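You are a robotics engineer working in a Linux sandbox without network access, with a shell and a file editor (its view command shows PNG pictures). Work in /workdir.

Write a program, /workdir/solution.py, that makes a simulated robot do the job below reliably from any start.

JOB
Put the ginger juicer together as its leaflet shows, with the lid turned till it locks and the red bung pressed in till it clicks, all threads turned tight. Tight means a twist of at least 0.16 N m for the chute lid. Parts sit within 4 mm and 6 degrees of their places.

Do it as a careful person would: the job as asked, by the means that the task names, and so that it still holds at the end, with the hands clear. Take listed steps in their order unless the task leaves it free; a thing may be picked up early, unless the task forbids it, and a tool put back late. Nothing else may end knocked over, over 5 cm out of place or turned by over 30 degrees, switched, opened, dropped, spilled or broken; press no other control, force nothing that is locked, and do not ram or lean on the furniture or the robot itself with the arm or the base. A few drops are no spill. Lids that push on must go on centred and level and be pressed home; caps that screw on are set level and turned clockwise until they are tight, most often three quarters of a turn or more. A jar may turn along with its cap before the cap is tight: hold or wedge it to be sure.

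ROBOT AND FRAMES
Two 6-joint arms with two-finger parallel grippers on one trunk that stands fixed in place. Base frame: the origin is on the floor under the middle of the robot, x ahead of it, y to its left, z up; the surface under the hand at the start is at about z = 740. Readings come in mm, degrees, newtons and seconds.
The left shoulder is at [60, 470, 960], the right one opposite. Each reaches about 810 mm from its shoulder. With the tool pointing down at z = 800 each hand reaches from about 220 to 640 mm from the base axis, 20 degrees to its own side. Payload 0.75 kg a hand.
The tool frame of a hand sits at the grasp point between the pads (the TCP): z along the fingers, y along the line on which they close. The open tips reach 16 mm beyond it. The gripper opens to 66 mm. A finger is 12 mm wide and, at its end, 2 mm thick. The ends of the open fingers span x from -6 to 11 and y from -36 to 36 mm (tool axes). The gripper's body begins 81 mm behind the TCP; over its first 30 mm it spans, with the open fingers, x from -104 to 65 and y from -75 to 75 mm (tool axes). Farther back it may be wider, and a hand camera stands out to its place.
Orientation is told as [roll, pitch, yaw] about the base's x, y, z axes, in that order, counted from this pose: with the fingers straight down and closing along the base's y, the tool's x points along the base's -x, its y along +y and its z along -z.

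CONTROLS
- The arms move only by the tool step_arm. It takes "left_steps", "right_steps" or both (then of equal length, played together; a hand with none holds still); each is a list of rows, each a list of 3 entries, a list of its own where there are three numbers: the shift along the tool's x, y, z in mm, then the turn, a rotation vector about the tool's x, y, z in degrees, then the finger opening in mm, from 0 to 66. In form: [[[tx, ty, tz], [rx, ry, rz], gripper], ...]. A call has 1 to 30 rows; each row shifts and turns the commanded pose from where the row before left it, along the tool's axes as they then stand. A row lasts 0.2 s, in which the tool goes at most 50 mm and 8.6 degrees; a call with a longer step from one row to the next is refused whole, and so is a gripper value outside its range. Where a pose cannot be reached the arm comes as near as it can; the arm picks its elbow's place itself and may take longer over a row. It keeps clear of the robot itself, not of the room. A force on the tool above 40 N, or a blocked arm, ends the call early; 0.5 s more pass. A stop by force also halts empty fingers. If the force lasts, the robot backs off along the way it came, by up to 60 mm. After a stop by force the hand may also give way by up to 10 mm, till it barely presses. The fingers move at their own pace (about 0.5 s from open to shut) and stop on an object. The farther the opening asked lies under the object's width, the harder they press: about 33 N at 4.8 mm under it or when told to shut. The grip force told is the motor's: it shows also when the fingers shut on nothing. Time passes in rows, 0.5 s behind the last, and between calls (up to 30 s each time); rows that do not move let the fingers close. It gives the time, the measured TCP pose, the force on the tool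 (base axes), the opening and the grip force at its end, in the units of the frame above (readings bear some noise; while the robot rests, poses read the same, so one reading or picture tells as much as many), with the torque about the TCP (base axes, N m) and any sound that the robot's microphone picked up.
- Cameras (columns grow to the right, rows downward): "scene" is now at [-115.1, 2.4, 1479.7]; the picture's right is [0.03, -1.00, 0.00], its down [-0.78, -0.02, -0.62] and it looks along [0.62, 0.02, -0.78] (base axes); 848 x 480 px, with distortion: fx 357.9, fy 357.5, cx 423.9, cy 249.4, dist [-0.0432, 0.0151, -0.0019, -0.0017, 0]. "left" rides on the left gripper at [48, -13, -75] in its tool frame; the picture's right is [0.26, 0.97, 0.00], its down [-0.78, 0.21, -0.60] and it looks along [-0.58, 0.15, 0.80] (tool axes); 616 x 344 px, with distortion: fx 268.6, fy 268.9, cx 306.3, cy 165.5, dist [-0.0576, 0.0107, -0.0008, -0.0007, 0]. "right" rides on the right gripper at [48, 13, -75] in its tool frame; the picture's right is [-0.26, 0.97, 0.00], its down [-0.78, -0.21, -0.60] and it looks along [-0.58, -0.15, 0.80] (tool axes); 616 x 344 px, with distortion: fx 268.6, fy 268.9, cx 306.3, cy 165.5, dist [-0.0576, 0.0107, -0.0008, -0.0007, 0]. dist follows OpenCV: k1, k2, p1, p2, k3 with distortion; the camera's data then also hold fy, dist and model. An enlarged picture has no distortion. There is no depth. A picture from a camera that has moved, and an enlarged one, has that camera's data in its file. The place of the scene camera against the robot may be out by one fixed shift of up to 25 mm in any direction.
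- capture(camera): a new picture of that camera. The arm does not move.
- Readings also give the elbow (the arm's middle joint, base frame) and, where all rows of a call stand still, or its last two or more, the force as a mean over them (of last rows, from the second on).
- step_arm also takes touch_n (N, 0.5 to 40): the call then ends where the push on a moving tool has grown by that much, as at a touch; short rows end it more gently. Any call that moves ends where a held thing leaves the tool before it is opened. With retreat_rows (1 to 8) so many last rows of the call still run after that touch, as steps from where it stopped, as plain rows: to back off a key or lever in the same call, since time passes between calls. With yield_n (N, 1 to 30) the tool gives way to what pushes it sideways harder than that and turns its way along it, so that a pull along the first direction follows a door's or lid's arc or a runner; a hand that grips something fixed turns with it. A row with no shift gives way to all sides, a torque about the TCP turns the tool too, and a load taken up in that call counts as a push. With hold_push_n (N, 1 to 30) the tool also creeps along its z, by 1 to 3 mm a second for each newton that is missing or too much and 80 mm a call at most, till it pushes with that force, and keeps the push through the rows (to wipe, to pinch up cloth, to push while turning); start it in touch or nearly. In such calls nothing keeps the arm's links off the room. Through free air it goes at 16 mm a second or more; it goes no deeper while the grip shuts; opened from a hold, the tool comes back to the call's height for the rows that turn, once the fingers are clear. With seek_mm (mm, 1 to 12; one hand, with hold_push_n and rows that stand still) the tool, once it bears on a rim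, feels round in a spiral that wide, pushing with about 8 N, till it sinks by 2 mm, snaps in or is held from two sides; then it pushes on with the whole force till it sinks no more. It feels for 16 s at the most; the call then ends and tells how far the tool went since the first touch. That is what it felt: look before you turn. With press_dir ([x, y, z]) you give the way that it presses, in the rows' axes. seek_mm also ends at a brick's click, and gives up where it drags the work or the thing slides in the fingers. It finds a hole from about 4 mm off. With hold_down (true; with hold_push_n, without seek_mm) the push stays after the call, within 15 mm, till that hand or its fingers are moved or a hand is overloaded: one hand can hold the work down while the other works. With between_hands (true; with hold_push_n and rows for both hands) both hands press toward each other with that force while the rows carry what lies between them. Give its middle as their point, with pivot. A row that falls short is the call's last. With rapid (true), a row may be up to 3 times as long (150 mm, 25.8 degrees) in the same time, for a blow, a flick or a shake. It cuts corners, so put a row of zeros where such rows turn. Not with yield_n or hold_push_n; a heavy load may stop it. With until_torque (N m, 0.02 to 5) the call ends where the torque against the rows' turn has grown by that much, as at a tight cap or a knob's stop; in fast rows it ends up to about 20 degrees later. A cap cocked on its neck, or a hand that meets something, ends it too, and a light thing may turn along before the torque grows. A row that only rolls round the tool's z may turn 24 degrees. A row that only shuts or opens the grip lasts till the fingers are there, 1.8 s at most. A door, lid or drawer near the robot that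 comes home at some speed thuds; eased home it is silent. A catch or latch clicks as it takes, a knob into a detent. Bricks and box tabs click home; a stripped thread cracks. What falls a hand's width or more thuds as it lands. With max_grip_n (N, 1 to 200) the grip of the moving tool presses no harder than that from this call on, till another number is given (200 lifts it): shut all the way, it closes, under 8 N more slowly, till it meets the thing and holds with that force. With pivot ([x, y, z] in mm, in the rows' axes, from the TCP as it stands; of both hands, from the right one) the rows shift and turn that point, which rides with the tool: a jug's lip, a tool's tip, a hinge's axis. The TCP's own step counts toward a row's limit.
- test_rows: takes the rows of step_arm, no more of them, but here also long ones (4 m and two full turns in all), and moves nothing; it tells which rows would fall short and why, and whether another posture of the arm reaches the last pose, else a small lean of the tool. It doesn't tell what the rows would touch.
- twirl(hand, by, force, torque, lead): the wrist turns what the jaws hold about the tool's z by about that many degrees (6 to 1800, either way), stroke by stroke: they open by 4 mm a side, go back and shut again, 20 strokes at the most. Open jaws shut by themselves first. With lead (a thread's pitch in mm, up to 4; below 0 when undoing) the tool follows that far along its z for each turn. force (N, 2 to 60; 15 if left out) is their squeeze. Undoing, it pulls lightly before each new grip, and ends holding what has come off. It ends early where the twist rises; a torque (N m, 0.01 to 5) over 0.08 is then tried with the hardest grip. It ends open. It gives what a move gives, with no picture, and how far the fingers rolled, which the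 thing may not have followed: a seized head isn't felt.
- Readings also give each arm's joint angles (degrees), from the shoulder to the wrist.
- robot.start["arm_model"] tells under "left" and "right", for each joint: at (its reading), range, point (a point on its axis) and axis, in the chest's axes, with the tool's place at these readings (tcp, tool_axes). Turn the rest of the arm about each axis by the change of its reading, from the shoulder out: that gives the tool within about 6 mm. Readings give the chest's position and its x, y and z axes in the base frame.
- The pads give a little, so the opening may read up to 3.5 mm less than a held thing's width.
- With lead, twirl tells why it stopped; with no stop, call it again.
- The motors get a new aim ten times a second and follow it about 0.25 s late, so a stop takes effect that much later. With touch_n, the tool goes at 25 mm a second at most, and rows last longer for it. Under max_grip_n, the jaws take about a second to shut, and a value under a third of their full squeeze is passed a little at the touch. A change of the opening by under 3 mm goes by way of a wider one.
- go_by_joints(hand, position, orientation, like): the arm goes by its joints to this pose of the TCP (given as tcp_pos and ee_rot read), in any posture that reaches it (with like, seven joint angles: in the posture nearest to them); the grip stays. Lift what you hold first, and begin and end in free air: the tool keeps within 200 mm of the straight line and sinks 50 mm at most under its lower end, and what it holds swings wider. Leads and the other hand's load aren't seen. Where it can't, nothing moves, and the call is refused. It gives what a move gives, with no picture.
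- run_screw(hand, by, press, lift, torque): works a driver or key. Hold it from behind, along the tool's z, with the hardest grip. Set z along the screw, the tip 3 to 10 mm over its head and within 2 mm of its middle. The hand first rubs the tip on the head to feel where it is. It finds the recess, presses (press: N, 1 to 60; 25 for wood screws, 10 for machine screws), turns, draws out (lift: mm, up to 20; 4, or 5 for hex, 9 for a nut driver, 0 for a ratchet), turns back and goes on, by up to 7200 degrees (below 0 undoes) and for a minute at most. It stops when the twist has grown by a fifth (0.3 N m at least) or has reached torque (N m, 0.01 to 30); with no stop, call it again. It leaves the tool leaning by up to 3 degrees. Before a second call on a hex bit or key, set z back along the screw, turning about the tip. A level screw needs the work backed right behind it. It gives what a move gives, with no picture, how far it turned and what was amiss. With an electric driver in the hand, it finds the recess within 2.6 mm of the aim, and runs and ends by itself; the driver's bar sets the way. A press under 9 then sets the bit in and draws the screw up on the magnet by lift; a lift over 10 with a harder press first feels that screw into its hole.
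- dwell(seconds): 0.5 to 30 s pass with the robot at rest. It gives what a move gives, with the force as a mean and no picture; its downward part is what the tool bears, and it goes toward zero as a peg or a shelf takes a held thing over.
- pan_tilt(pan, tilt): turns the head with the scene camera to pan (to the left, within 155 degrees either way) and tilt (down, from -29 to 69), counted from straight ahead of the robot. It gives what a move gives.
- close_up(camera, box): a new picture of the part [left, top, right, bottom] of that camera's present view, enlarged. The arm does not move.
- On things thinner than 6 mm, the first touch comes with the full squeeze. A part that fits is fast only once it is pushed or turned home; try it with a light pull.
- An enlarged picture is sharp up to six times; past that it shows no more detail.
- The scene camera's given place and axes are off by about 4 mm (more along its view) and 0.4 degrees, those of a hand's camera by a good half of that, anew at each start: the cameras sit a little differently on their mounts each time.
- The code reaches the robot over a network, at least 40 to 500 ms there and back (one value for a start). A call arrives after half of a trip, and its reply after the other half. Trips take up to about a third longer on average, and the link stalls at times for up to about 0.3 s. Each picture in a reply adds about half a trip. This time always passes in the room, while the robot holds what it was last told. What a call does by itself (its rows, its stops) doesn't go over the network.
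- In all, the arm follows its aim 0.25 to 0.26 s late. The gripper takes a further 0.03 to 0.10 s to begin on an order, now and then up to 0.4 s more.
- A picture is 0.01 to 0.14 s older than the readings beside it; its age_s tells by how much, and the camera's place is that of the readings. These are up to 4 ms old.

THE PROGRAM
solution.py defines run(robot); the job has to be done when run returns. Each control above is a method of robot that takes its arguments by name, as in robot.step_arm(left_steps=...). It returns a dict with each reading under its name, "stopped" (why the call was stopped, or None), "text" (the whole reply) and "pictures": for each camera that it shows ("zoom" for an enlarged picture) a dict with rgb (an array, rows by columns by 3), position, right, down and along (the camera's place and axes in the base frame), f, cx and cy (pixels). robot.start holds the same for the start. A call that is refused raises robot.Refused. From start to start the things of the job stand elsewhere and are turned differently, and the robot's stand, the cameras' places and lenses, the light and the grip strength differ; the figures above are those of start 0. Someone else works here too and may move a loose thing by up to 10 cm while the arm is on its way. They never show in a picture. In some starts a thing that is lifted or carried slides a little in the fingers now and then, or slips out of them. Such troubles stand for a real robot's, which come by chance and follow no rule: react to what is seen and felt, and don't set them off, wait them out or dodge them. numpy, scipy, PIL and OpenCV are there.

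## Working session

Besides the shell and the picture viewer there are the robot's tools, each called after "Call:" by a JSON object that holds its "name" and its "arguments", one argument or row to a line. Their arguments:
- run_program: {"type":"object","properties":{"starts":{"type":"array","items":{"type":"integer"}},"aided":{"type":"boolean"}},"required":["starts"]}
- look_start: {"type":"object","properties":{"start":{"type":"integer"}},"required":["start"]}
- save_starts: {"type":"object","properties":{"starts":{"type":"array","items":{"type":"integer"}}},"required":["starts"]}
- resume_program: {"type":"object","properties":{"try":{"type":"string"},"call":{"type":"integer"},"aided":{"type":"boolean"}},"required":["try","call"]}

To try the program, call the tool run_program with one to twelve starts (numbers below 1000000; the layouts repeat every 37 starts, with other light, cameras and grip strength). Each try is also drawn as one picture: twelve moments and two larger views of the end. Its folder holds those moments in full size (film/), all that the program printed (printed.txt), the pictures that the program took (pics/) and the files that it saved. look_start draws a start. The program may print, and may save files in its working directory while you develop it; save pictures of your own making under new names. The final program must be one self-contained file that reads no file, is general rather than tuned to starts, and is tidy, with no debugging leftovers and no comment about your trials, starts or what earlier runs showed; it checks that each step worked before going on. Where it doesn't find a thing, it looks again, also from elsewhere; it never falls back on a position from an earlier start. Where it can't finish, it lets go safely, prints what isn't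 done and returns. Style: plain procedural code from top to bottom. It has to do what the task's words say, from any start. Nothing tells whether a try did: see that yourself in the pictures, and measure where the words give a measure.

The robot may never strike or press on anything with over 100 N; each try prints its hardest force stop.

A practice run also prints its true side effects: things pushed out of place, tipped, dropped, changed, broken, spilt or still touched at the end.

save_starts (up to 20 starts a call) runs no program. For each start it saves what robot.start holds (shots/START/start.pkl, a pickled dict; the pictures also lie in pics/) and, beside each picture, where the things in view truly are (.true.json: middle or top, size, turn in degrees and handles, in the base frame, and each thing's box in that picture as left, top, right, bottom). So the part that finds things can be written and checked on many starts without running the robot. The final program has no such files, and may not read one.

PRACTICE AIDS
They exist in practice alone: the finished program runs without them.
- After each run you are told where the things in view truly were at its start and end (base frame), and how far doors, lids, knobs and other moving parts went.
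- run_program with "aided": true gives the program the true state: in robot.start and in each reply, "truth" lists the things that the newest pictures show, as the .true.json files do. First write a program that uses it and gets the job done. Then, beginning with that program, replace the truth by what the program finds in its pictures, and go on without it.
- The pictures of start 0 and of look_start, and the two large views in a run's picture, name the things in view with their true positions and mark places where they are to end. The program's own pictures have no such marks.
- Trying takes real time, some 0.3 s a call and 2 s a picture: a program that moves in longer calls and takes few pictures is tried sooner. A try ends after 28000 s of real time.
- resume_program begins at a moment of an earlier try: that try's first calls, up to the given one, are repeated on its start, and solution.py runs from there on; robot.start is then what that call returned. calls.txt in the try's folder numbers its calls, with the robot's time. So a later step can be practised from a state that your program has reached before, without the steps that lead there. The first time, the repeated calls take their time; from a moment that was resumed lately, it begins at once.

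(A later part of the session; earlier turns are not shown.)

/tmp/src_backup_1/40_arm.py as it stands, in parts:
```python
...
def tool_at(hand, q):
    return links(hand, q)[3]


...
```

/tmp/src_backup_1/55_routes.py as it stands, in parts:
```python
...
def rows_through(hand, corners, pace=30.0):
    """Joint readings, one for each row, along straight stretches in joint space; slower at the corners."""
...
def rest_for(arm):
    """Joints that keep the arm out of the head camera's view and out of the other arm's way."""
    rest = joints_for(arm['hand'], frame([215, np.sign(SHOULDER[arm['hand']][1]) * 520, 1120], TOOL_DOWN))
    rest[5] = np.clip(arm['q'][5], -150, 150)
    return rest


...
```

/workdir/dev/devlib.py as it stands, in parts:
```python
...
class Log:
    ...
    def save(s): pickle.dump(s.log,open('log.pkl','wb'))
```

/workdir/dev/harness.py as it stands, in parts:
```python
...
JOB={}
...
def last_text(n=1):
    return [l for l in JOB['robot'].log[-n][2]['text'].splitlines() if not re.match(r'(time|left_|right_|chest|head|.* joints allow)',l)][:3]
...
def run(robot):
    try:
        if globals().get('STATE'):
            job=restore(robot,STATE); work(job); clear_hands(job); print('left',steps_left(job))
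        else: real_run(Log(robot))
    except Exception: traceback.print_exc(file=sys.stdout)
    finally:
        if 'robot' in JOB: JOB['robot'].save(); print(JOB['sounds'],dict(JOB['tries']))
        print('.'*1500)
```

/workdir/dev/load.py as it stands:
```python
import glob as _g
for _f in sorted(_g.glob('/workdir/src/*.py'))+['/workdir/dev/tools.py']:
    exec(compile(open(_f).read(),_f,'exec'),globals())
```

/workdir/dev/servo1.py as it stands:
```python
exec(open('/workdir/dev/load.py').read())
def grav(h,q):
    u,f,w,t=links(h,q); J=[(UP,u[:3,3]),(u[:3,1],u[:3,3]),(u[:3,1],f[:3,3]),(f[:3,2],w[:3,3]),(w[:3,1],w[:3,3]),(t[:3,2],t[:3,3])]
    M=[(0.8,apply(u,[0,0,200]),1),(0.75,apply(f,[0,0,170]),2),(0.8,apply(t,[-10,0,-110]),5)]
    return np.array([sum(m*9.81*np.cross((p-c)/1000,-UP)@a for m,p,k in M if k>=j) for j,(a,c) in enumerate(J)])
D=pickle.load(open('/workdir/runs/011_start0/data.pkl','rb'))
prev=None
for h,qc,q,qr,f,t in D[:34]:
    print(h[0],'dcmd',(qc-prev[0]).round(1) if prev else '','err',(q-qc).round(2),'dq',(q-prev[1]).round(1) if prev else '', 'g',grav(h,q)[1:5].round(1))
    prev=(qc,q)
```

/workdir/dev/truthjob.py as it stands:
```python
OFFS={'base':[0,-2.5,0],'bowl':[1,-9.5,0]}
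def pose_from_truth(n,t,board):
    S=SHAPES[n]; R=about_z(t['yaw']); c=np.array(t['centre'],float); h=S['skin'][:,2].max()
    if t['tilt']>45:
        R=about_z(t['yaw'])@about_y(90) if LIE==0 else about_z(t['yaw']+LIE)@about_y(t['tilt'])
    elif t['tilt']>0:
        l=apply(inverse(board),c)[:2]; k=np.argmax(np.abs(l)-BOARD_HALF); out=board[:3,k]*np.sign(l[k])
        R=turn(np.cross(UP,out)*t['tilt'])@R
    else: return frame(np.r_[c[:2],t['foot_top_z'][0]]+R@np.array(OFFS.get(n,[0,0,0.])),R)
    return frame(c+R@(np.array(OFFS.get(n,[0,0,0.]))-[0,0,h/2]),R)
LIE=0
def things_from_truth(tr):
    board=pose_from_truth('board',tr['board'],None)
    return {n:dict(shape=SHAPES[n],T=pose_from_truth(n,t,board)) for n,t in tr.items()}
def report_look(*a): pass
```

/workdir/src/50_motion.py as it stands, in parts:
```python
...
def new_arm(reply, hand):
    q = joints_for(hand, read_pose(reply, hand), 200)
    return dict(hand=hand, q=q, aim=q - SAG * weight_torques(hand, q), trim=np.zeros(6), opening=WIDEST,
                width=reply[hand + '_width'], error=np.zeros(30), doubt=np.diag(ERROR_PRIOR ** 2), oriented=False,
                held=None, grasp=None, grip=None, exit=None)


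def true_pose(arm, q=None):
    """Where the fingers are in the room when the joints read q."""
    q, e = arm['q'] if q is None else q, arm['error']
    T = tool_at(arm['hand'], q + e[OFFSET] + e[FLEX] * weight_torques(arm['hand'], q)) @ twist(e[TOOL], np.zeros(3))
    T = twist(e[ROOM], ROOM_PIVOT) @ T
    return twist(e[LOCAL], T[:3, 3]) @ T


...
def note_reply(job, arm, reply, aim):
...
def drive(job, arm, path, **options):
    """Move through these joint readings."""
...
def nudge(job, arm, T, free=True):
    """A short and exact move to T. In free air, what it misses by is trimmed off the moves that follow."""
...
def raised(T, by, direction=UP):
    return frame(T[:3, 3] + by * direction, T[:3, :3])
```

Call:
{"name": "run_program", "arguments": {
  "starts": [0,2,7],
  "aided": true
}}

```text
start 0: the program ran to its end; ended at 350 s after 167 calls; force stops 0; side effects: none; picture: runs/028_start0/film.png
truly, at the start (base frame, mm): juicer base middle [476.0, 58.0, 816.0], turned -177.0 degrees; juice cup middle [626.0, -222.0, 788.0], turned 3.0 degrees; froth sieve middle [320.0, -245.0, 764.0], turned 24.0 degrees; pulp cup middle [453.0, -217.0, 788.0], turned 36.0 degrees; juicing bowl middle [563.0, 306.0, 783.0], turned -169.0 degrees; wiper cage middle [353.0, 392.0, 772.0], turned 102.0 degrees; strainer screen middle [565.0, -71.0, 779.0], turned 175.0 degrees; juicer auger middle [359.0, 233.0, 780.0], turned 164.0 degrees; feed hopper middle [334.0, -126.0, 768.0], turned 143.0 degrees; ginger pusher middle [426.0, -60.0, 791.0], turned -14.0 degrees; spout bung middle [357.0, -342.0, 769.0], turned -91.0 degrees; chute lid middle [450.0, -417.0, 775.0], turned 62.0 degrees; bung holder middle [357.0, -342.0, 759.0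], turned -91.0 degrees; juicer prep board middle [479.0, -20.0, 746.0], turned -91.0 degrees
truly, at the end (base frame, mm): juicer base middle [476.0, 58.0, 816.0], turned -177.0 degrees; juice cup middle [353.0, -52.0, 788.0], turned 38.0 degrees; froth sieve middle [320.0, -245.0, 764.0], turned 24.0 degrees; pulp cup middle [453.0, -217.0, 788.0], turned 36.0 degrees; juicing bowl middle [563.0, 306.0, 783.0], turned -169.0 degrees; wiper cage middle [353.0, 392.0, 772.0], turned 102.0 degrees; strainer screen middle [565.0, -71.0, 779.0], turned 175.0 degrees; juicer auger middle [359.0, 233.0, 780.0], turned 164.0 degrees; feed hopper middle [334.0, -126.0, 768.0], turned 143.0 degrees; ginger pusher middle [426.0, -60.0, 791.0], turned -14.0 degrees; spout bung middle [357.0, -342.0, 769.0], turned -91.0 degrees; chute lid middle [450.0, -417.0, 775.0], turned 62.0 degrees; bung holder middle [357.0, -342.0, 759.0], turned -91.0 degrees
 -1.4  1.3 -0.5 -0.4  0.2]  juice cup: e [0.2 0.3 0. ] tilt 0.0/0 foot 752.0
[135] TROUBLE the juice cup is not where it was ['taken']
Trying again: the juice cup is not where it was
[147] SURVEY missing [] fix [  2.31 -14.95] 
[147] STEP [('mount', 'juice cup')] 80
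[147] PLAN juice cup left (-26.9, 67, 3.0, 1) tilt 22 cost 2.2 
[150] look l base=0.38/163 pushe=0.25/131 hoppe=0.30/171 juice=0.50/170 all=0.37/645 shift [ 0.  -1.6  2.2 -0.1 -0.1 -0.2]  juice cup: e [0.2 0.3 0. ] tilt 0.0/0 foot 752.0
[150] TROUBLE the juice cup is not where it was ['taken']
Trying again: the juice cup is not where it was
[162] SURVEY missing [] fix [  2.31 -14.95] 
[162] STEP [('mount', 'juice cup')] 85
Not done: mount the juice cup, mount the pulp cup, mount the sieve, mount the bowl, mount the bung, fasten the bung, mount the cage, mount the strainer, mount the auger, mount the lid, fasten the lid, mount the hopper, mount the pusher
[] {('mount', 'juice cup'): 10, ('mount', 'juice cup', 'lifted'): 1}
............................................................................................................................................................................................................................................................................................................................................................................................................................................................................................................................................................................................................................................................................................................................................................................................................................................................................................................................................................................................................................................................................................................................................................................................................................................................................................................................................................................................................................................................................................................................................................

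start 2: the program ran to its end; ended at 984 s after 586 calls; force stops 0; side effects: none; picture: runs/028_start2/film.png
truly, at the start (base frame, mm): juicer base middle [552.0, -24.0, 816.0], turned -54.0 degrees; juice cup middle [580.0, -243.0, 788.0], turned -91.0 degrees; froth sieve middle [459.0, -425.0, 752.0], turned -145.0 degrees; pulp cup middle [360.0, -202.0, 788.0], turned 94.0 degrees; juicing bowl middle [603.0, 246.0, 783.0], turned 6.0 degrees; wiper cage middle [421.0, 349.0, 777.0], turned -36.0 degrees; strainer screen middle [404.0, 195.0, 779.0], turned 46.0 degrees; juicer auger middle [289.0, 371.0, 773.0], turned -167.0 degrees; feed hopper middle [328.0, -30.0, 768.0], turned 110.0 degrees; ginger pusher middle [308.0, -274.0, 791.0], turned 76.0 degrees; spout bung middle [353.0, -341.0, 769.0], turned -91.0 degrees; chute lid middle [574.0, -360.0, 778.0], turned 84.0 degrees; juicer prep board middle [472.0, -17.0, 746.0], turned -91.0 degrees; bung holder middle [353.0, -341.0, 759.0], turned -91.0 degrees
truly, at the end (base frame, mm): juicer base middle [552.0, -23.0, 816.0], turned -54.0 degrees; juice cup middle [492.0, 57.0, 798.0], turned -83.0 degrees; froth sieve middle [491.0, 57.0, 832.0], turned -33.0 degrees; pulp cup middle [609.0, -105.0, 798.0], turned 5.0 degrees; juicing bowl middle [558.0, -18.0, 883.0], turned -55.0 degrees; wiper cage middle [551.0, -23.0, 882.0], turned 25.0 degrees; strainer screen middle [551.0, -24.0, 884.0], turned -66.0 degrees; juicer auger middle [550.0, -25.0, 885.0], turned 126.0 degrees; feed hopper middle [328.0, -30.0, 768.0], turned 110.0 degrees; ginger pusher middle [308.0, -273.0, 791.0], turned 76.0 degrees; spout bung middle [507.0, 38.0, 889.0], turned 66.0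 degrees; chute lid middle [551.0, -24.0, 931.0], turned 4.0 degrees; bung holder middle [354.0, -341.0, 759.0], turned -91.0 degrees
 ['stopped in row 1 (right hand): the held thing left the tool; the commanded pose is now the measured one']
Trying again: a turn was stopped: stopped in row 1 (right hand): the held thing left the tool; the commanded pose is now the measured one
[564] SURVEY missing [] fix [ -0.99 -12.97] lid:e4 strainer:e4 cage:e4 bung:e4
[564] STEP [('fasten', 'lid')] 134
Not done: fasten the lid, mount the hopper, mount the pusher
['heard: snap'] {('mount', 'juice cup'): 1, ('mount', 'juice cup', 'lifted'): 1, ('mount', 'pulp cup'): 1, ('mount', 'pulp cup', 'lifted'): 1, ('mount', 'sieve'): 2, ('mount', 'sieve', 'lifted'): 2, ('mount', 'bowl'): 1, ('mount', 'bowl', 'lifted'): 1, ('mount', 'bung'): 1, ('mount', 'bung', 'lifted'): 1, ('fasten', 'bung'): 1, ('mount', 'cage'): 1, ('mount', 'cage', 'lifted'): 1, ('mount', 'strainer'): 1, ('mount', 'strainer', 'lifted'): 1, ('mount', 'auger'): 3, ('mount', 'auger', 'lifted'): 2, ('mount', 'lid'): 1, ('mount', 'lid', 'lifted'): 1, ('fasten', 'lid'): 10}
...................................................................................................................................................................................................................................................................................................................................................................................................................................................................................................................................................................................................................................................................................................................................................................................................................................................................................................................................................................................................................................................................................................................................................................................................................................................................................................................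.........................................................................................................................................................................................................................................

start 7: the program ran to its end; ended at 292 s after 181 calls; force stops 0; side effects: none; picture: runs/028_start7/film.png
truly, at the start (base frame, mm): juicer base middle [543.0, 30.0, 816.0], turned -90.0 degrees; juice cup middle [673.0, -83.0, 782.0], turned -42.0 degrees; froth sieve middle [589.0, -182.0, 764.0], turned 47.0 degrees; pulp cup middle [469.0, -203.0, 788.0], turned -76.0 degrees; juicing bowl middle [628.0, 346.0, 783.0], turned -89.0 degrees; wiper cage middle [455.0, 438.0, 772.0], turned -40.0 degrees; strainer screen middle [393.0, 50.0, 779.0], turned -21.0 degrees; juicer auger middle [295.0, 253.0, 774.0], turned -158.0 degrees; feed hopper middle [354.0, -157.0, 768.0], turned 81.0 degrees; ginger pusher middle [437.0, -129.0, 791.0], turned -173.0 degrees; spout bung middle [365.0, -295.0, 769.0], turned -90.0 degrees; chute lid middle [589.0, -372.0, 774.0], turned -16.0 degrees; bung holder middle [365.0, -295.0, 759.0], turned -90.0 degrees; juicer prep board middle [480.0, 30.0, 746.0], turned -90.0 degrees
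truly, at the end (base frame, mm): juicer base middle [543.0, 30.0, 816.0], turned -90.0 degrees; juice cup middle [541.0, 128.0, 798.0], turned -61.0 degrees; froth sieve middle [589.0, -182.0, 764.0], turned 47.0 degrees; pulp cup middle [469.0, -203.0, 788.0], turned -76.0 degrees; juicing bowl middle [628.0, 346.0, 783.0], turned -89.0 degrees; wiper cage middle [455.0, 438.0, 772.0], turned -40.0 degrees; strainer screen middle [393.0, 50.0, 779.0], turned -21.0 degrees; juicer auger middle [295.0, 253.0, 774.0], turned -158.0 degrees; feed hopper middle [354.0, -157.0, 768.0], turned 81.0 degrees; ginger pusher middle [437.0, -129.0, 791.0], turned -173.0 degrees; spout bung middle [365.0, -295.0, 769.0], turned -90.0 degrees; chute lid middle [589.0, -372.0, 774.0], turned -16.0 degrees; bung holder middle [365.0, -295.0, 759.0], turned -90.0 degrees
 of reach ['left hand out of reach, approached as far as the arm can: row 2 (row 2: joint 4, 5 at its end (1 is at the shoulder); short by 2.0 mm and 5.0 degrees)']
Trying again: a move was stopped: out of reach
[166] SURVEY missing [] fix [ -9.18 -10.08] 
[166] STEP [('mount', 'pulp cup')] 98
[166] PLAN pulp cup right (0, 58, 56.8, 1) tilt 22 cost 0.2 
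[167] TROUBLE a move was stopped: out of reach ['left hand out of reach, approached as far as the arm can: row 2 (row 2: joint 4, 5 at its end (1 is at the shoulder); short by 3.0 mm and 5.0 degrees)']
Trying again: a move was stopped: out of reach
[176] SURVEY missing [] fix [ -9.18 -10.08] 
[176] STEP [('mount', 'pulp cup')] 102
Not done: mount the pulp cup, mount the sieve, mount the bowl, mount the bung, fasten the bung, mount the cage, mount the strainer, mount the auger, mount the lid, fasten the lid, mount the hopper, mount the pusher
[] {('mount', 'juice cup'): 3, ('mount', 'juice cup', 'lifted'): 2, ('mount', 'pulp cup'): 10}
............................................................................................................................................................................................................................................................................................................................................................................................................................................................................................................................................................................................................................................................................................................................................................................................................................................................................................................................................................................................................................................................................................................................................................................................................................................................................................................................................................................................................................................................................................................................................................
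```

```bash
cd /workdir; sed -i "s/print('.'\*1500)/print('.'*2000)/" dev/harness.py; cat > dev/pr.sh <<'EOF'
#!/bin/bash
# pr.sh RUN START [from-call] [to-call] : short view of a run's print-out
d=/workdir/runs/$1_start$2
awk -v f=${3:-0} -v t=${4:-99999} '{n=$1; gsub(/[][]/,"",n); if ($1 ~ /^\[[0-9]/) c=n+0; if (c>=f && c<=t) print}' $d/printed.txt | grep -v '^\.\.\.\.\|^Trying again' | sed -E 's/ (board|holde|base|juice|pulp |sieve|bowl|bung|cage|strai|auger|lid|hoppe|pushe)=0\.[7-9][0-9]\/[0-9]+//g; s/ [a-z ]{3,5}=1\.00\/[0-9]+//g; s/  +/ /g; s/\[ /[/g; s/ \]/]/g; s/np.float64//g; s/array//g; s/(nudge \[[^]]*\]).*/\1/' | cut -c1-220
EOF
bash dev/pr.sh 028 0 0 70; echo; bash dev/pr.sh 028 7 0 130 | grep -v nudge
```

```text
[10] SURVEY missing [] fix [2.31 -14.95] 
[10] STEP [('mount', 'juice cup')] 29
[10] PLAN juice cup right (0, 58, 56.8, 1) tilt 22 cost 4.1 relay [350. -36. 752.] 1.0
[13] look r bowl=0.64/520 strai=0.69/285 all=0.74/2000 shift [-2.2 9.6 -3.4 0.9 3. -0.] juice cup: e [0.8 -0.7 -0.] tilt 0.0/0 foot 752.0
[15] look r all=0.95/294 shift [-2. -1.6 1.2 0.9 -0.9 0.] juice cup: e [0.6 -0.5 -0.] tilt 0.0/0 foot 752.0
[17] nudge [1.69 0.12 0.6]
[18] look r all=0.95/236 shift [-0.5 -0.1 -0.1 0. -0.1 0.] juice cup: e [0.3 -0.7 -0.] tilt 0.0/0 foot 752.0
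[19] nudge [0.58 0.05 0.82]
[20] take miss [-0.84 -1.41 0.08]
[21] width 55.9
[23] look r all=0.87/82 shift [-0.4 -0.1 0. 0.1 -0.2 0.] juice cup: e [0.1 -0.6 0.5] tilt 0.2/0 foot 781.0
[25] look r all=0.89/234 shift [1.4 1.3 0.3 0.1 -0.2 -0.1] juice cup: e [-0.3 0.2 1.] tilt 0.2/0 foot 771.0
[26] hover miss [-0.49 -1.3 0.41]
[27] look r all=0.85/214 shift [0. 0. -0.1 0. 0.1 -0.] juice cup: e [0.2 -0.2 0.7] tilt 0.2/0 foot 758.0
[28] nudge [1.73 2.55 2.46]
[29] nudge [-1.22 -0.3 -1.07]
[29] hover miss [-1.22 -0.3 -1.07]
[31] look r all=0.89/214 shift [0.2 0. 0. 0.1 0.1 -0.1] juice cup: e [-0.1 0. 0.4] tilt 0.1/0 foot 752.0
[31] seat miss juice cup [0.29 -0.65 0.41]
[35] look r board=0.49/50 pushe=0.59/42 all=0.87/1060 shift [-0.3 -0.2 -0.1 -0.1 -0. 0.1] juice cup: e [0.1 0.2 0.] tilt 0.0/0 foot 752.0
[35] refit juice cup [(101, 0.87, ([350.8, -36.8, 752.2]), 0.1), (101, 0.87, ([350.8, -36.8, 752.2]), 0.1)]
[35] STEP [('mount', 'juice cup')] 38
[35] PLAN juice cup left (-26.9, 67, 3.0, 1) tilt 22 cost 2.1 
[38] look l all=0.86/2325 shift [-0.3 16.6 -1.7 -1.4 2.8 0.7] juice cup: e [0.1 0.2 0.2] tilt 0.1/0 foot 752.0
[40] look l all=0.91/630 shift [-1.8 3.4 -1.8 0.6 -0.3 0.1] juice cup: e [0.2 0.2 0.2] tilt 0.1/0 foot 752.0
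[42] nudge [2.46 -5.8 19.59]
[43] nudge [-2.06 1.72 -6.52]
[44] nudge [-0.08 0.67 -3.52]
[45] look l base=0.41/137 juice=0.39/162 pushe=0.24/105 hoppe=0.25/171 all=0.33/584 shift [0.4 -0.5 0.4 -0. -0.1 0.2] juice cup: e [0.2 0.2 0.2] tilt 0.1/0 foot 752.0
[45] TROUBLE the juice cup is not where it was ['taken']
[57] SURVEY missing [] fix [2.31 -14.95] 
[57] STEP [('mount', 'juice cup')] 47
[57] PLAN juice cup left (-26.9, 67, 3.0, 1) tilt 22 cost 2.2 
[60] look l base=0.35/165 pushe=0.17/132 hoppe=0.34/171 juice=0.42/173 all=0.34/652 shift [-0. -1.3 2.2 -0.2 0. -0.3] juice cup: e [0.2 0.3 0.] tilt 0.0/0 foot 752.0
[60] TROUBLE the juice cup is not where it was ['taken']

[8] SURVEY missing [] fix [-9.18 -10.08] 
[8] STEP [('mount', 'juice cup')] 39
[8] PLAN juice cup right (0, 58, 56.8, 1) tilt -64 cost 7.2 relay [364. -42. 752.] 1.0
[11] look r juice=0.68/142 pushe=0.56/73 holde=0.46/51 all=0.83/1779 shift [15.9 1.6 -2.1 -2.2 1.2 -0.6] juice cup: e [-0. -0.4 0.6] tilt 18.0/16 foot 736.0
[13] look r all=0.94/96 shift [-1.7 5.5 2.4 -0.4 1.4 0.5] juice cup: e [0.3 -0.4 0.1] tilt 15.6/16 foot 736.0
[17] look r all=0.80/128 shift [-0.4 0.9 -0.4 0.4 -1.1 -0.] juice cup: e [0.2 -0.5 0.2] tilt 16.1/16 foot 736.0
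[19] take miss [0.6 -0.36 0.02]
[20] width 55.1
[22] look r shift [0. 0. 0. 0. 0. 0.] juice cup: e [-0.8 -0.7 -0.2] tilt 17.4/17 foot 761.0
[25] look r bung=0.61/65 all=0.79/505 shift [1.9 -0. 5.1 -1. 0.5 -1.9] juice cup: e [-0.1 0.6 0.2] tilt 3.3/3 foot 775.0
[26] hover miss [-0.1 -0.58 -0.68]
[27] look r bung=0.51/64 strai=0.67/55 all=0.74/538 shift [0.2 -0.4 0.3 0.1 0.1 0.] juice cup: e [-0.1 0.2 0.6] tilt 0.4/3 foot 757.0
[27] hover miss [-0.55 -0.51 3.56]
[31] look r bung=0.54/63 all=0.75/527 shift [-0. 0. -0. 0.1 0.1 -0.] juice cup: e [0.1 0.4 0.3] tilt 1.6/0 foot 752.0
[31] seat miss juice cup [-0.18 1.63 0.32]
[35] look r bung=0.66/65 sieve=0.69/82 all=0.87/1359 shift [0.1 -0.2 -0.4 -0.2 0.1 0.] juice cup: e [0.5 -0.1 0.] tilt 0.0/0 foot 752.0
[35] refit juice cup [(48, 0.85, ([364.7, -42.2, 752.1]), 0.2), (48, 0.85, ([364.7, -42.2, 752.1]), 0.2)]
[35] STEP [('mount', 'juice cup')] 54
[35] PLAN juice cup left (0, 58, 56.8, 1) tilt 22 cost 0.1 
[39] look l all=0.76/1436 shift [11. 11.9 -0.8 4.1 -1.3 -6.] juice cup: e [0.5 -0.2 0.1] tilt 0.2/0 foot 752.0
[41] look l all=0.89/351 shift [0.5 0. -0.4 1.4 -0.9 0.2] juice cup: e [-0.4 0. 0.1] tilt 0.2/0 foot 752.0
[46] look l juice=0.22/166 strai=0.42/125 all=0.29/314 shift [-1.2 -0.1 -0.1 0.1 0.1 0.1] juice cup: e [-30.4 1. 0.1] tilt 0.2/0 foot 752.0
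[46] TROUBLE the juice cup is not where it was ['taken']
[56] SURVEY missing [] fix [-9.18 -10.08] 
[56] STEP [('mount', 'juice cup')] 61
[56] PLAN juice cup left (0, 58, 56.8, 1) tilt 22 cost 0.2 
[59] look l base=0.41/89 strai=0.33/280 all=0.54/549 shift [1.6 0.6 1.3 -0.7 -0.8 0.3] juice cup: e [-3.3 5.5 0.] tilt 0.0/0 foot 752.0
[62] look l base=0.42/71 strai=0.29/271 all=0.52/521 shift [0.2 -0.2 -0.3 -0.3 -0.2 0.3] juice cup: e [-2.7 5.1 -0.] tilt 0.0/0 foot 752.0
[67] take miss [1.34 -1.54 3.59]
[68] width 55.6
[70] look l base=0.60/94 strai=0.47/278 all=0.52/384 shift [1.2 -1.5 -1.1 -0.6 -0.5 -0.1] juice cup: e [-1.9 3.2 -1.2] tilt 0.1/0 foot 779.0
[73] look l all=0.84/1528 shift [6.1 -3.2 1. -0.2 0.1 -0.] juice cup: e [0.3 0.7 0.9] tilt 1.0/1 foot 787.0
[74] hover miss [-0.34 1.12 -0.97]
[76] look l all=0.85/1515 shift [0.2 -0.1 -0.3 -0. 0.1 -0.1] juice cup: e [-0. 0.2 0.4] tilt 0.4/0 foot 774.0
[77] hover miss [-0.61 0.54 -0.23]
[82] look l base=0.69/121 all=0.74/188 shift [0.2 -0. 0.3 -0.1 0.1 -0.1] juice cup: e [1. 0.9 -0.2] tilt 1.8/2 foot 762.0
[82] seat miss juice cup [0.78 -0.64 1.44]
[86] look l all=0.86/1793 shift [0.3 -0.5 -0.9 0.1 -0. -0.] juice cup: e [0. 0.7 -0.2] tilt 0.3/0 foot 762.0
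[86] refit juice cup [(137, 0.98, ([550. , 138.7, 761.8]), 0.4), (135, 0.98, ([550. , 138.7, 761.9]), 0.4)]
[86] seated? juice cup [0.72 0.29 0.41] 0.37724828720221437
[86] STEP [('mount', 'pulp cup')] 67
[86] PLAN pulp cup right (0, 58, 56.8, 1) tilt 22 cost 0.2 
[87] TROUBLE a move was stopped: out of reach ['left hand out of reach, approached as far as the arm can: row 22 (row 22: joint 4 at its end (1 is at the shoulder); short by 22.0 mm and 4.0 degrees)']
[96] SURVEY missing [] fix [-9.18 -10.08] 
[96] STEP [('mount', 'pulp cup')] 72
[96] PLAN pulp cup right (0, 58, 56.8, 1) tilt 22 cost 0.2 
[97] TROUBLE a move was stopped: out of reach ['left hand out of reach, approached as far as the arm can: row 2 (row 2: joint 4, 5 at its end (1 is at the shoulder); short by 8.0 mm and 4.0 degrees)']
[106] SURVEY missing [] fix [-9.18 -10.08] 
[106] STEP [('mount', 'pulp cup')] 76
[106] PLAN pulp cup right (0, 58, 56.8, 1) tilt 22 cost 0.2 
[107] TROUBLE a move was stopped: out of reach ['left hand out of reach, approached as far as the arm can: row 2 (row 2: joint 4, 5 at its end (1 is at the shoulder); short by 6.0 mm and 4.0 degrees)']
[116] SURVEY missing [] fix [-9.18 -10.08] 
[116] STEP [('mount', 'pulp cup')] 80
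[116] PLAN pulp cup right (0, 58, 56.8, 1) tilt 22 cost 0.2 
[117] TROUBLE a move was stopped: out of reach ['left hand out of reach, approached as far as the arm can: row 2 (row 2: joint 4, 5 at its end (1 is at the shoulder); short by 4.0 mm and 4.0 degrees)']
[126] SURVEY missing [] fix [-9.18 -10.08] 
[126] STEP [('mount', 'pulp cup')] 84
[126] PLAN pulp cup right (0, 58, 56.8, 1) tilt 22 cost 0.2 
[127] TROUBLE a move was stopped: out of reach ['left hand out of reach, approached as far as the arm can: row 2 (row 2: joint 4, 5 at its end (1 is at the shoulder); short by 4.0 mm and 4.0 degrees)']
```

```bash
cd /workdir; cat > dev/jl.py <<'EOF'
import pickle,sys,re,numpy as np
np.set_printoptions(precision=1,suppress=True,linewidth=200)
L=pickle.load(open(f'/workdir/runs/{sys.argv[1]}_start{sys.argv[2]}/log.pkl','rb')); h=sys.argv[3]
for i in range(int(sys.argv[4]),int(sys.argv[5])+1):
    n,k,r=L[i]
    if h+'_tcp_pos' in r:
        print(i,n[:4],len(k.get(h+'_steps',[])),np.array(r[h+'_joint angles']),np.array(r[h+'_tcp_pos']),'w',r[h+'_width'],'F',np.array(r[h+'_ft_force']),[l[:150] for l in r['text'].splitlines() if not re.match(r'(time|left_|right_|chest|head|.* joints allow)',l)][:3])
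EOF
python dev/jl.py 028 0 left 36 48; python dev/jl.py 028 7 left 36 47;python dev/jl.py 028 7 left 57 58; python dev/jl.py 028 7 left 83 98
```

```text
36 step 0 [-17.6 -35.6   0.  110.   -0.3 106.1  51.7] [ 213.3  519.6 1119.8] w 66.0 F [0.5 0.  0.4] []
37 step 18 [ 17.8  15.    0.   92.8  27.3  39.3 136.5] [550.4 251.9 988.9] w 66.0 F [-9.7  3.4 -0.2] []
39 step 19 [ 57.6  39.7   0.   70.5   4.5  47.2 162.8] [369.8 -39.3 865.6] w 23.5 F [ 1.8 -0.9  4.1] []
41 step 3 [ 57.5  41.9   0.   71.    5.5  44.3 162. ] [370.7 -41.9 843.4] w 23.5 F [-1.7  1.1  4.5] []
42 go_b 0 [  57.4   40.1    0.    70.4 -174.3  -43.9  -17.6] [375.  -48.4 866.7] w 23.5 F [-3.6  5.   2.2] []
43 go_b 0 [  57.4   42.2    0.    71.  -174.3  -44.3  -18.8] [370.9 -41.4 840.7] w 23.5 F [ 0.8 -0.9  3.6] []
44 go_b 0 [  57.4   41.9    0.    71.  -174.6  -43.8  -18.1] [372.7 -42.4 843.7] w 23.5 F [ 2.3 -4.3 -5.8] []
46 step 1 [  57.4   41.9    0.    70.8 -174.6  -43.9  -17.7] [373.2 -43.2 845.4] w 32.6 F [ 0.  -0.1 -5.2] []
47 step 4 [  57.4   40.     0.    69.8 -174.9  -46.9  -17.3] [372.6 -42.1 867.4] w 32.6 F [ 1.3 -1.3 -7.2] []
48 step 30 [  10.1   -6.3    0.    93.7 -175.4  -83.7  -27. ] [ 408.1  392.1 1081.4] w 32.6 F [10.1 -2.1  3.9] ['left hand out of reach, approached as far as the arm can: row 23 (row 23: joint 4 at its end (1 is at the shoulder); short by 10.0 mm and 3.0 degrees)']
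36 step 0 [-17.7 -35.5   0.  110.   -0.2 105.9  54.2] [ 214.3  519.7 1119.3] w 66.1 F [-0.7 -0.1  0.2] []
37 step 0 [-17.7 -35.5   0.  110.   -0.2 105.9  54.2] [ 214.3  519.7 1119.3] w 66.1 F [-0.2 -0.4 -0.2] []
38 step 21 [ 27.2  13.6   0.   86.2   3.3  70.9 -18.8] [461.1 251.4 989.5] w 66.1 F [-9.2  3.4 -1. ] []
40 step 27 [ 57.6  39.7   0.   70.   10.1  49.1 164.4] [355.3 -44.3 867.5] w 66.1 F [-6.7 10.5  0.9] []
42 step 3 [ 57.3  40.8   0.   73.   12.5  44.9 162.2] [352.9 -42.9 844.8] w 66.1 F [ 1.  -1.6  4. ] []
43 go_b 0 [  57.2   39.6    0.    72.2 -166.7  -44.8  -18.1] [356.1 -48.2 861.3] w 66.1 F [-5.4  8.9  0.8] []
44 go_b 0 [  57.2   41.1    0.    72.8 -167.1  -44.9  -18.5] [353.5 -42.8 842. ] w 66.1 F [ 0.5 -0.3  3.3] []
45 go_b 0 [  57.2   41.     0.    72.6 -167.6  -44.9  -17.8] [355.2 -43.1 844.7] w 66.1 F [ 1.2 -2.6 -6.8] []
47 step 1 [  57.2   40.9    0.    72.2 -167.6  -45.2  -17.8] [356.  -44.2 847.3] w 66.1 F [ 0.1 -0.7 -5.9] []
57 step 30 [  51.1   44.3    0.    63.1 -161.5  -56.4  -39. ] [393.1 -27.4 859.5] w 66.1 F [-8.   9.9  1.5] []
58 step 1 [  51.6   45.4    0.    62.1 -161.   -56.4  -39.2] [390.2 -33.4 854.8] w 66.1 F [-8.6 11.3  1.8] []
83 step 1 [  31.5   40.6    0.    76.7 -164.9  -42.7  -25.6] [534.3 138.1 828.4] w 66.1 F [-3.3  1.   2.4] []
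84 step 7 [  31.5   37.     0.    74.1 -165.5  -47.9  -23.7] [536.4 134.9 874.2] w 66.1 F [ 5.2 -2.6 -6.2] []
87 step 26 [ -12.6  -23.9    0.   104.5 -173.8  -96.   -31.5] [ 299.4  501.3 1109. ] w 66.1 F [6.8 1.  3.5] ['left hand out of reach, approached as far as the arm can: row 22 (row 22: joint 4 at its end (1 is at the shoulder); short by 22.0 mm and 4.0 degrees)']
88 step 1 [ -12.6  -23.9    0.   104.5 -173.8  -96.   -31.5] [ 299.3  501.3 1108.9] w 66.1 F [6.4 1.9 3.1] []
89 step 5 [ -16.4  -28.     0.   106.6 -173.8  -99.6  -33.1] [ 269.1  509.3 1113.6] w 66.1 F [6.  0.8 3.2] ['left hand out of reach, approached as far as the arm can: row 2 (row 2: joint 4 at its end (1 is at the shoulder); short by 8.0 mm and 3.0 degrees)']
90 step 6 [ -16.4  -27.     0.   100.9 -173.8 -104.5  -32.7] [ 267.6  509.2 1139.2] w 66.1 F [-4.5 -0.8 -6.9] ['left hand out of reach, approached as far as the arm can: row 5 (row 5: joint 4, 5 at its end (1 is at the shoulder); short by 5.0 mm and 0.0 degrees)']
91 step 4 [ -19.7  -30.4    0.   104.7 -173.8 -104.6  -34.8] [ 247.8  515.  1131.3] w 66.1 F [5.5 1.5 5.1] ['left hand out of reach, approached as far as the arm can: row 2 (row 2: joint 4, 5 at its end (1 is at the shoulder); short by 13.0 mm and 4.0 degrees']
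92 step 0 [ -19.7  -30.4    0.   104.7 -173.8 -104.6  -34.8] [ 247.7  514.9 1131.2] w 66.1 F [5.1 1.  5.1] []
97 step 4 [ -21.5  -32.8    0.   107.6 -173.8 -104.6  -36.4] [ 234.   515.9 1124.1] w 66.1 F [4.8 1.1 3.9] ['left hand out of reach, approached as far as the arm can: row 2 (row 2: joint 4, 5 at its end (1 is at the shoulder); short by 8.0 mm and 4.0 degrees)']
98 step 1 [ -21.5  -32.8    0.   107.7 -173.8 -104.6  -36.5] [ 233.7  516.  1123.8] w 66.1 F [4.8 1.1 3.5] []
```

```bash
cd /workdir; cp solution.py dev/driver.py; cat > solution.py <<'EOF'
exec(open('/workdir/dev/harness.py').read())
def run(robot):
    robot=Log(robot); job=JOB; job.update(robot=robot,things={},mounted=[],sounds=[],arms={h:new_arm(robot.start,h) for h in HANDS})
    for a in job['arms'].values(): drive(job,a,rows_through(a['hand'],[a['q'],rest_for(a)]))
    arm=job['arms']['left']; N=np.array([-45.,0,75,0,70,0])
    def cfg(**k):
        q=N.copy()
        for n,v in k.items(): q[int(n[1])-1]=v
        return q
    tests=[cfg(j6=v) for v in (135,145,150,154,157,160,165,-145,-150,-155,-160)]+[cfg(j4=v,j5=50) for v in (110,135,150,158)]+[cfg(j5=v) for v in (25,18,14,100,106,110,114,118,122)]
    tests+=[cfg(j1=-60,j2=v,j3=34,j4=80,j5=40) for v in (45,52,56,60,63)]+[cfg(j1=-60,j2=v,j3=24,j4=80,j5=40) for v in (45,60,65,67)]+[cfg(j2=-35,j3=v,j5=40) for v in (150,160,165)]
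    def jq(r): return np.delete(r['left_joint angles'],2)
    for q in tests:
        try:
            r=drive(job,arm,rows_through('left',[arm['q'],q],45)); q0=jq(r); t0=r['time']
            r=nudge(job,arm,raised(true_pose(arm),2)); q1=jq(r)
            print(q, 'FLIP' if np.abs(q1-q0).max()>10 else 'ok',round(r['time']-t0,1), q1 if np.abs(q1-q0).max()>10 else '',last_text())
            if np.abs(q1-q0).max()>10:
                T=tool_at('left',N); r=robot.go_by_joints(hand='left',position=T[:3,3].tolist(),orientation=Rotation.from_matrix(T[:3,:3]@TOOL_DOWN).as_euler('xyz',degrees=True).tolist(),like=np.insert(N,2,0).tolist()); note_reply(job,arm,r,N); print('  back',jq(r))
        except Exception as e: print(q,'EXC',e)
    robot.save(); print('.'*2000)
EOF
```

```text
(no output)
```

Call:
{"name": "run_program", "arguments": {
  "starts": [2],
  "aided": true
}}

```text
start 2: the program ran to its end; ended at 128 s after 78 calls; force stops 0; side effects: none; picture: runs/029_start2/film.png
truly, at the start (base frame, mm): juicer base middle [552.0, -24.0, 816.0], turned -54.0 degrees; juice cup middle [580.0, -243.0, 788.0], turned -91.0 degrees; froth sieve middle [459.0, -425.0, 752.0], turned -145.0 degrees; pulp cup middle [360.0, -202.0, 788.0], turned 94.0 degrees; juicing bowl middle [603.0, 246.0, 783.0], turned 6.0 degrees; wiper cage middle [421.0, 349.0, 777.0], turned -36.0 degrees; strainer screen middle [404.0, 195.0, 779.0], turned 46.0 degrees; juicer auger middle [289.0, 371.0, 773.0], turned -167.0 degrees; feed hopper middle [328.0, -30.0, 768.0], turned 110.0 degrees; ginger pusher middle [308.0, -274.0, 791.0], turned 76.0 degrees; spout bung middle [353.0, -341.0, 769.0], turned -91.0 degrees; chute lid middle [574.0,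 -360.0, 778.0], turned 84.0 degrees; juicer prep board middle [472.0, -17.0, 746.0], turned -91.0 degrees; bung holder middle [353.0, -341.0, 759.0], turned -91.0 degrees
truly, at the end (base frame, mm): juicer base middle [552.0, -24.0, 816.0], turned -54.0 degrees; juice cup middle [580.0, -243.0, 788.0], turned -91.0 degrees; froth sieve middle [459.0, -425.0, 752.0], turned -145.0 degrees; pulp cup middle [360.0, -202.0, 788.0], turned 94.0 degrees; juicing bowl middle [603.0, 246.0, 783.0], turned 6.0 degrees; wiper cage middle [421.0, 349.0, 777.0], turned -36.0 degrees; strainer screen middle [404.0, 195.0, 779.0], turned 46.0 degrees; juicer auger middle [289.0, 371.0, 773.0], turned -167.0 degrees; feed hopper middle [328.0, -30.0, 768.0], turned 110.0 degrees; ginger pusher middle [308.0, -274.0, 791.0], turned 76.0 degrees; spout bung middle [353.0, -341.0, 769.0], turned -91.0 degrees; chute lid middle [574.0, -360.0, 778.0], turned 84.0 degrees; bung holder middle [353.0, -341.0, 759.0], turned -91.0 degrees
.   0.] ok 0.8  []
[-60.  56.  34.  80.  40.   0.] ok 0.8  []
[-60.  60.  34.  80.  40.   0.] ok 0.8  []
[-60.  63.  34.  80.  40.   0.] ok 0.8  []
[64] REFUSED it found no way there; nothing moved
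[-60.  45.  24.  80.  40.   0.] ok 0.8  []
[-60.  60.  24.  80.  40.   0.] ok 0.8  []
[-60.  65.  24.  80.  40.   0.] ok 0.8  []
[-60.  67.  24.  80.  40.   0.] ok 0.7  []
[-45. -35. 150.   0.  40.   0.] ok 0.8  []
[-45. -35. 160.   0.  40.   0.] ok 0.8  []
[-45. -35. 165.   0.  40.   0.] ok 0.8  []
................................................................................................................................................................................................................................................................................................................................................................................................................................................................................................................................................................................................................................................................................................................................................................................................................................................................................................................................................................................................................................................................................................................................................................................................................................................................................................................................................................................................................................................................................................................................................................................................................................................................................................................................................................................................................................................................................................................................................................................................................................................................................
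```

```bash
cd /workdir; grep -v '^\.\.\.' runs/029_start2/printed.txt | sed -E 's/ +/ /g' | cut -c1-200;  bash dev/pr.sh 028 2 | grep -v nudge | grep -v ' look ' | cut -c1-170 | head -120
```

```text
[-45. 0. 75. 0. 70. 135.] ok 0.8 []
[-45. 0. 75. 0. 70. 145.] ok 0.8 []
[-45. 0. 75. 0. 70. 150.] ok 0.8 []
[-45. 0. 75. 0. 70. 154.] ok 0.7 []
[-45. 0. 75. 0. 70. 157.] ok 0.8 []
[-45. 0. 75. 0. 70. 160.] ok 0.8 []
[-45. 0. 75. 0. 70. 165.] ok 0.8 []
[ -45. 0. 75. 0. 70. -145.] ok 0.8 []
[ -45. 0. 75. 0. 70. -150.] ok 0.8 []
[ -45. 0. 75. 0. 70. -155.] ok 0.8 []
[ -45. 0. 75. 0. 70. -160.] ok 0.8 []
[-45. 0. 75. 110. 50. 0.] ok 0.8 []
[-45. 0. 75. 135. 50. 0.] ok 0.8 []
[-45. 0. 75. 150. 50. 0.] ok 0.7 []
[-45. 0. 75. 158. 50. 0.] ok 0.8 []
[-45. 0. 75. 0. 25. 0.] ok 0.8 []
[-45. 0. 75. 0. 18. 0.] ok 0.8 []
[-45. 0. 75. 0. 14. 0.] ok 0.8 []
[-45. 0. 75. 0. 100. 0.] ok 0.8 []
[-45. 0. 75. 0. 106. 0.] ok 0.8 []
[-45. 0. 75. 0. 110. 0.] ok 0.7 []
[-45. 0. 75. 0. 114. 0.] ok 0.8 []
[-45. 0. 75. 0. 118. 0.] ok 0.8 []
[-45. 0. 75. 0. 122. 0.] ok 0.8 []
[-60. 45. 34. 80. 40. 0.] ok 0.8 []
[-60. 52. 34. 80. 40. 0.] ok 0.8 []
[-60. 56. 34. 80. 40. 0.] ok 0.8 []
[-60. 60. 34. 80. 40. 0.] ok 0.8 []
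[-60. 63. 34. 80. 40. 0.] ok 0.8 []
[64] REFUSED it found no way there; nothing moved
[-60. 45. 24. 80. 40. 0.] ok 0.8 []
[-60. 60. 24. 80. 40. 0.] ok 0.8 []
[-60. 65. 24. 80. 40. 0.] ok 0.8 []
[-60. 67. 24. 80. 40. 0.] ok 0.7 []
[-45. -35. 150. 0. 40. 0.] ok 0.8 []
[-45. -35. 160. 0. 40. 0.] ok 0.8 []
[-45. -35. 165. 0. 40. 0.] ok 0.8 []
[8] SURVEY missing [] fix [-0.99 -12.97] 
[8] STEP [('mount', 'juice cup')] 30
[8] PLAN juice cup right (-26.9, 67, 3.0, 1) tilt 30 cost 2.1 
[18] take miss [0.67 0.28 0.39]
[19] width 4.3
[26] hover miss [-1.29 -0.19 -1.01]
[29] hover miss [-0.12 0.29 -0.29]
[34] seat miss juice cup [0.65 1. 1.16]
[38] refit juice cup [(87, 0.98, ([492.1, 69.7, 762.3]), 0.2), (86, 0.98, ([492.1, 69.7, 762.4]), 0.2)]
[38] seated? juice cup [-1.06 -0.14 0.93] 0.21908297681758848
[38] STEP [('mount', 'pulp cup')] 40
[38] PLAN pulp cup right (0, 58, 56.8, 1) tilt 44 cost 0.7 
[45] take miss [0.26 0.05 0.05]
[46] width 55.0
[52] hover miss [0.02 -0.77 -1.14]
[55] hover miss [0.15 -0.5 0.22]
[60] seat miss pulp cup [1.04 -0.74 0.96]
[64] refit pulp cup [(127, 0.91, ([610.1, -92.5, 762.2]), 0.3), (131, 0.92, ([610.1, -92.5, 762.2]), 0.3)]
[64] seated? pulp cup [1.21 0.61 0.8] 0.33141427497905834
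[64] STEP [('mount', 'sieve')] 47
[64] PLAN sieve right (0, 20.5, 58.2, 1) tilt 37 cost 1.5 
[71] take miss [-1.29 -0.03 -0.85]
[72] width 56.3
[74] hold 17.818635638062133 0.0 (0.4833540338065879, 76)
[74] TROUBLE the sieve is not in the hand ['taken']
[81] SURVEY missing [] fix [-0.99 -12.97] 
[81] STEP [('mount', 'sieve')] 54
[81] PLAN sieve right (0, 20.5, 58.2, 1) tilt 37 cost 1.5 
[88] take miss [-0.64 0.33 -0.29]
[89] width 57.3
[96] hover miss [-0.12 0.18 -0.1]
[101] hover miss [-0.41 -0.53 -1.01]
[103] seat miss sieve [-1.14 0.68 1.24]
[107] refit sieve [(89, 0.95, ([491.3, 70. , 820.]), 0.2), (89, 0.95, ([491.3, 70. , 820.1]), 0.2)]
[107] seated? sieve [-0.37 -0.19 0.69] 0.23029813213281083
[107] STEP [('mount', 'bowl')] 59
[107] PLAN bowl left (-42.7, 54.5, 3.7, 1) tilt 37 cost 0.7 
[117] take miss [-0.98 -1.15 -0.25]
[118] width 4.6
[123] REFUSED it found no way there; nothing moved
[124] REFUSED it found no way there; nothing moved
[125] REFUSED it found no way there; nothing moved
[126] hover miss [-0.47 -2.17 0.87]
[128] REFUSED it found no way there; nothing moved
[129] REFUSED it found no way there; nothing moved
[130] REFUSED it found no way there; nothing moved
[131] REFUSED it found no way there; nothing moved
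[132] hover miss [0.69 -0.3 0.27]
[134] entry miss [0.72 -0.19 0.29]
[135] REFUSED it found no way there; nothing moved
[137] seat miss bowl [1.75 -0.68 -0.66]
[141] refit bowl [(234, 0.8, ([552.2, -11.3, 851.7]), 0.2), (227, 0.79, ([552.2, -11.4, 851.7]), 0.2)]
[141] seated? bowl [0.6 1.19 -0.28] 0.21070190252885446
[141] STEP [('mount', 'bung')] 67
[141] PLAN bung right (0, 17, 20.8, 1) tilt 37 cost 1.0 
[148] take miss [-1.04 -0.28 -0.06]
[149] width 19.4
[156] hover miss [-0.1 1.15 -0.88]
[160] hover miss [-0.09 0.96 0.89]
[163] seat miss bung [-1.15 1.38 0.28]
[167] refit bung [(22, 0.73, ([506.8, 51.4, 885.8]), 1.0), (23, 0.74, ([506.7, 51.5, 885.7]), 0.5)]
[167] seated? bung [-0.09 -0.02 2.11] 0.5251673901410928
[167] STEP [('fasten', 'bung')] 70
[167] PINCH right (80, 9, 1) 3.744539509460222
[172] miss [0.25 0.3 -0.39]
[175] miss [0.47 -0.87 0.13]
[177] miss [-0.29 0.61 0.21]
[178] pinch 37.0 ['heard: snap'] bowl:[559.0, -17.0, 884.0] y-55 t2 [849.0, 919.0] bung:[508.0, 39.0, 893.0] y66 t2 [882.0, 904.0]
[182] refit bung [(41, 0.74, ([504.6, 53. , 880.3]), 0.4), (37, 0.76, ([507. , 53.2, 877.8]), 0.8)]
[182] bowl:[558.0, -17.0, 883.0] y-55 t0 [852.0, 914.0] bung:[507.0, 40.0, 889.0] y65 t0 [878.0, 900.0]
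[182] STEP [('mount', 'cage')] 73
[182] PLAN cage left (37.4, 45, 4.7, 1) tilt 37 cost 2.3 
[191] take miss [1.17 0.54 0.19]
[192] width 4.2
[198] REFUSED it found no way there; nothing moved
[199] hover miss [1.02 -0.63 -1.48]
[201] REFUSED it found no way there; nothing moved
[202] hover miss [0.72 0.03 -0.14]
[204] entry miss [1.17 -0.71 3.48]
[206] seat miss cage [-0.44 0.85 -0.23]
[210] refit cage [(181, 0.81, ([549.6, -13.3, 857.]), 0.1), (-48, 0.41, ([550.3, -12.2, 875.5]), 4.9)]
[210] seated? cage [1.8 -3.03 -0.24] 0.14159625659989514
[210] STEP [('mount', 'strainer')] 78
[210] PLAN strainer left (-32, 50.5, 3.3, 1) tilt 44 cost 2.4 
[216] take miss [-0.21 0.25 0.77]
[217] width 4.2
[223] REFUSED it found no way there; nothing moved
[224] REFUSED it found no way there; nothing moved
[225] REFUSED it found no way there; nothing moved
[226] hover miss [-0.15 0.82 -0.11]
[228] REFUSED it found no way there; nothing moved
[229] REFUSED it found no way there; nothing moved
[230] REFUSED it found no way there; nothing moved
[231] REFUSED it found no way there; nothing moved
[232] REFUSED it found no way there; nothing moved
[233] REFUSED it found no way there; nothing moved
[234] REFUSED it found no way there; nothing moved
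[235] hover miss [-0.82 -1.03 -0.15]
[237] entry miss [0.8 0.03 -0.37]
[239] seat miss strainer [0.39 -1.03 2.51]
[243] refit strainer [(116, 0.86, ([549.2, -13.7, 857.2]), 0.1), (0, 0.5, ([549.4, -14.4, 871.]), 2.2)]
[243] seated? strainer [0.23 -0.6 -0.] 0.10620214761186701
[243] STEP [('mount', 'auger')] 84
[243] PLAN auger left (0, 49, 16.0, 1) tilt 22 cost 4.2 relay [336. 83. 752.] 1.0
[252] take miss [-0.09 0.22 0.49]
[253] width 14.4
[258] hover miss [0.18 -0.62 0.15]
[259] hover miss [-0.16 0.38 3.46]
[263] seat miss auger [1.12 0.06 0.59]
[267] refit auger [(130, 0.8, ([337.2, 82.9, 752.5]), 0.5), (128, 0.8, ([337.2, 82.9, 752.5]), 0.4)]
[267] STEP [('mount', 'auger')] 88
[267] PLAN auger right (0, 49, 16.0, 1) tilt 37 cost 2.1 
[271] TROUBLE the auger is not where it was ['taken']
[280] SURVEY missing [] fix [-0.99 -12.97] bung:e3
[280] STEP [('mount', 'auger')] 93
[280] PLAN auger right (0, 49, 16.0, 1) tilt 37 cost 2.1 
[286] take miss [-0.64 0.22 -0.9]
[287] width 14.6
[293] hover miss [-0.9 1.59 -1.29]
[296] hover miss [-0.31 -0.2 -0.69]
```

```bash
cd /workdir; for r in 012 013 014 015 016; do for d in runs/${r}_start*; do echo "== $d $(wc -l < $d/calls.txt)"; grep -c . $d/solution.py; done; done; grep -l "drift\|go_by_joints" runs/*/solution.py; head -30 dev/servo3.py
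```

```text
== runs/012_start0 98
18
== runs/013_start0 114
10
== runs/013_start2 148
10
== runs/014_start2 160
10
== runs/015_start2 177
8
== runs/016_start2 85
24
runs/011_start0/solution.py
runs/011_start3/solution.py
runs/017_start2/solution.py
runs/018_start2/solution.py
runs/029_start2/solution.py
exec(open('/workdir/dev/servo1.py').read().split('D=pickle')[0])
G=np.array([0,.15,.15,.4,.4,0]);F=np.array([.13,.55,.38,.19,.22,.19])
for s in (3,):
  D=pickle.load(open(f'/workdir/runs/011_start{s}/data.pkl','rb'))
  for hh in HANDS:
    X=[d for d in D if d[0]==hh]
    for g in range(7):
        Y=X[11*g:11*g+11]; E=np.array([d[2]-d[1]-G*grav(hh,d[2]) for d in Y])
        R=[]
        for p,d,e in zip(Y,Y[1:],E[1:]):
            dq=d[2]-p[2]; dc=d[1]-p[1]; R.append(np.where((abs(dq)>.2)&(dq*dc>0),e+F*np.sign(dq),np.nan))
        print(hh[0],Y[0][1].round(),'mean',np.nanmean(R,0),'sd',np.nanstd(R,0))
    d=X[3]; print(d[2],d[3])
```

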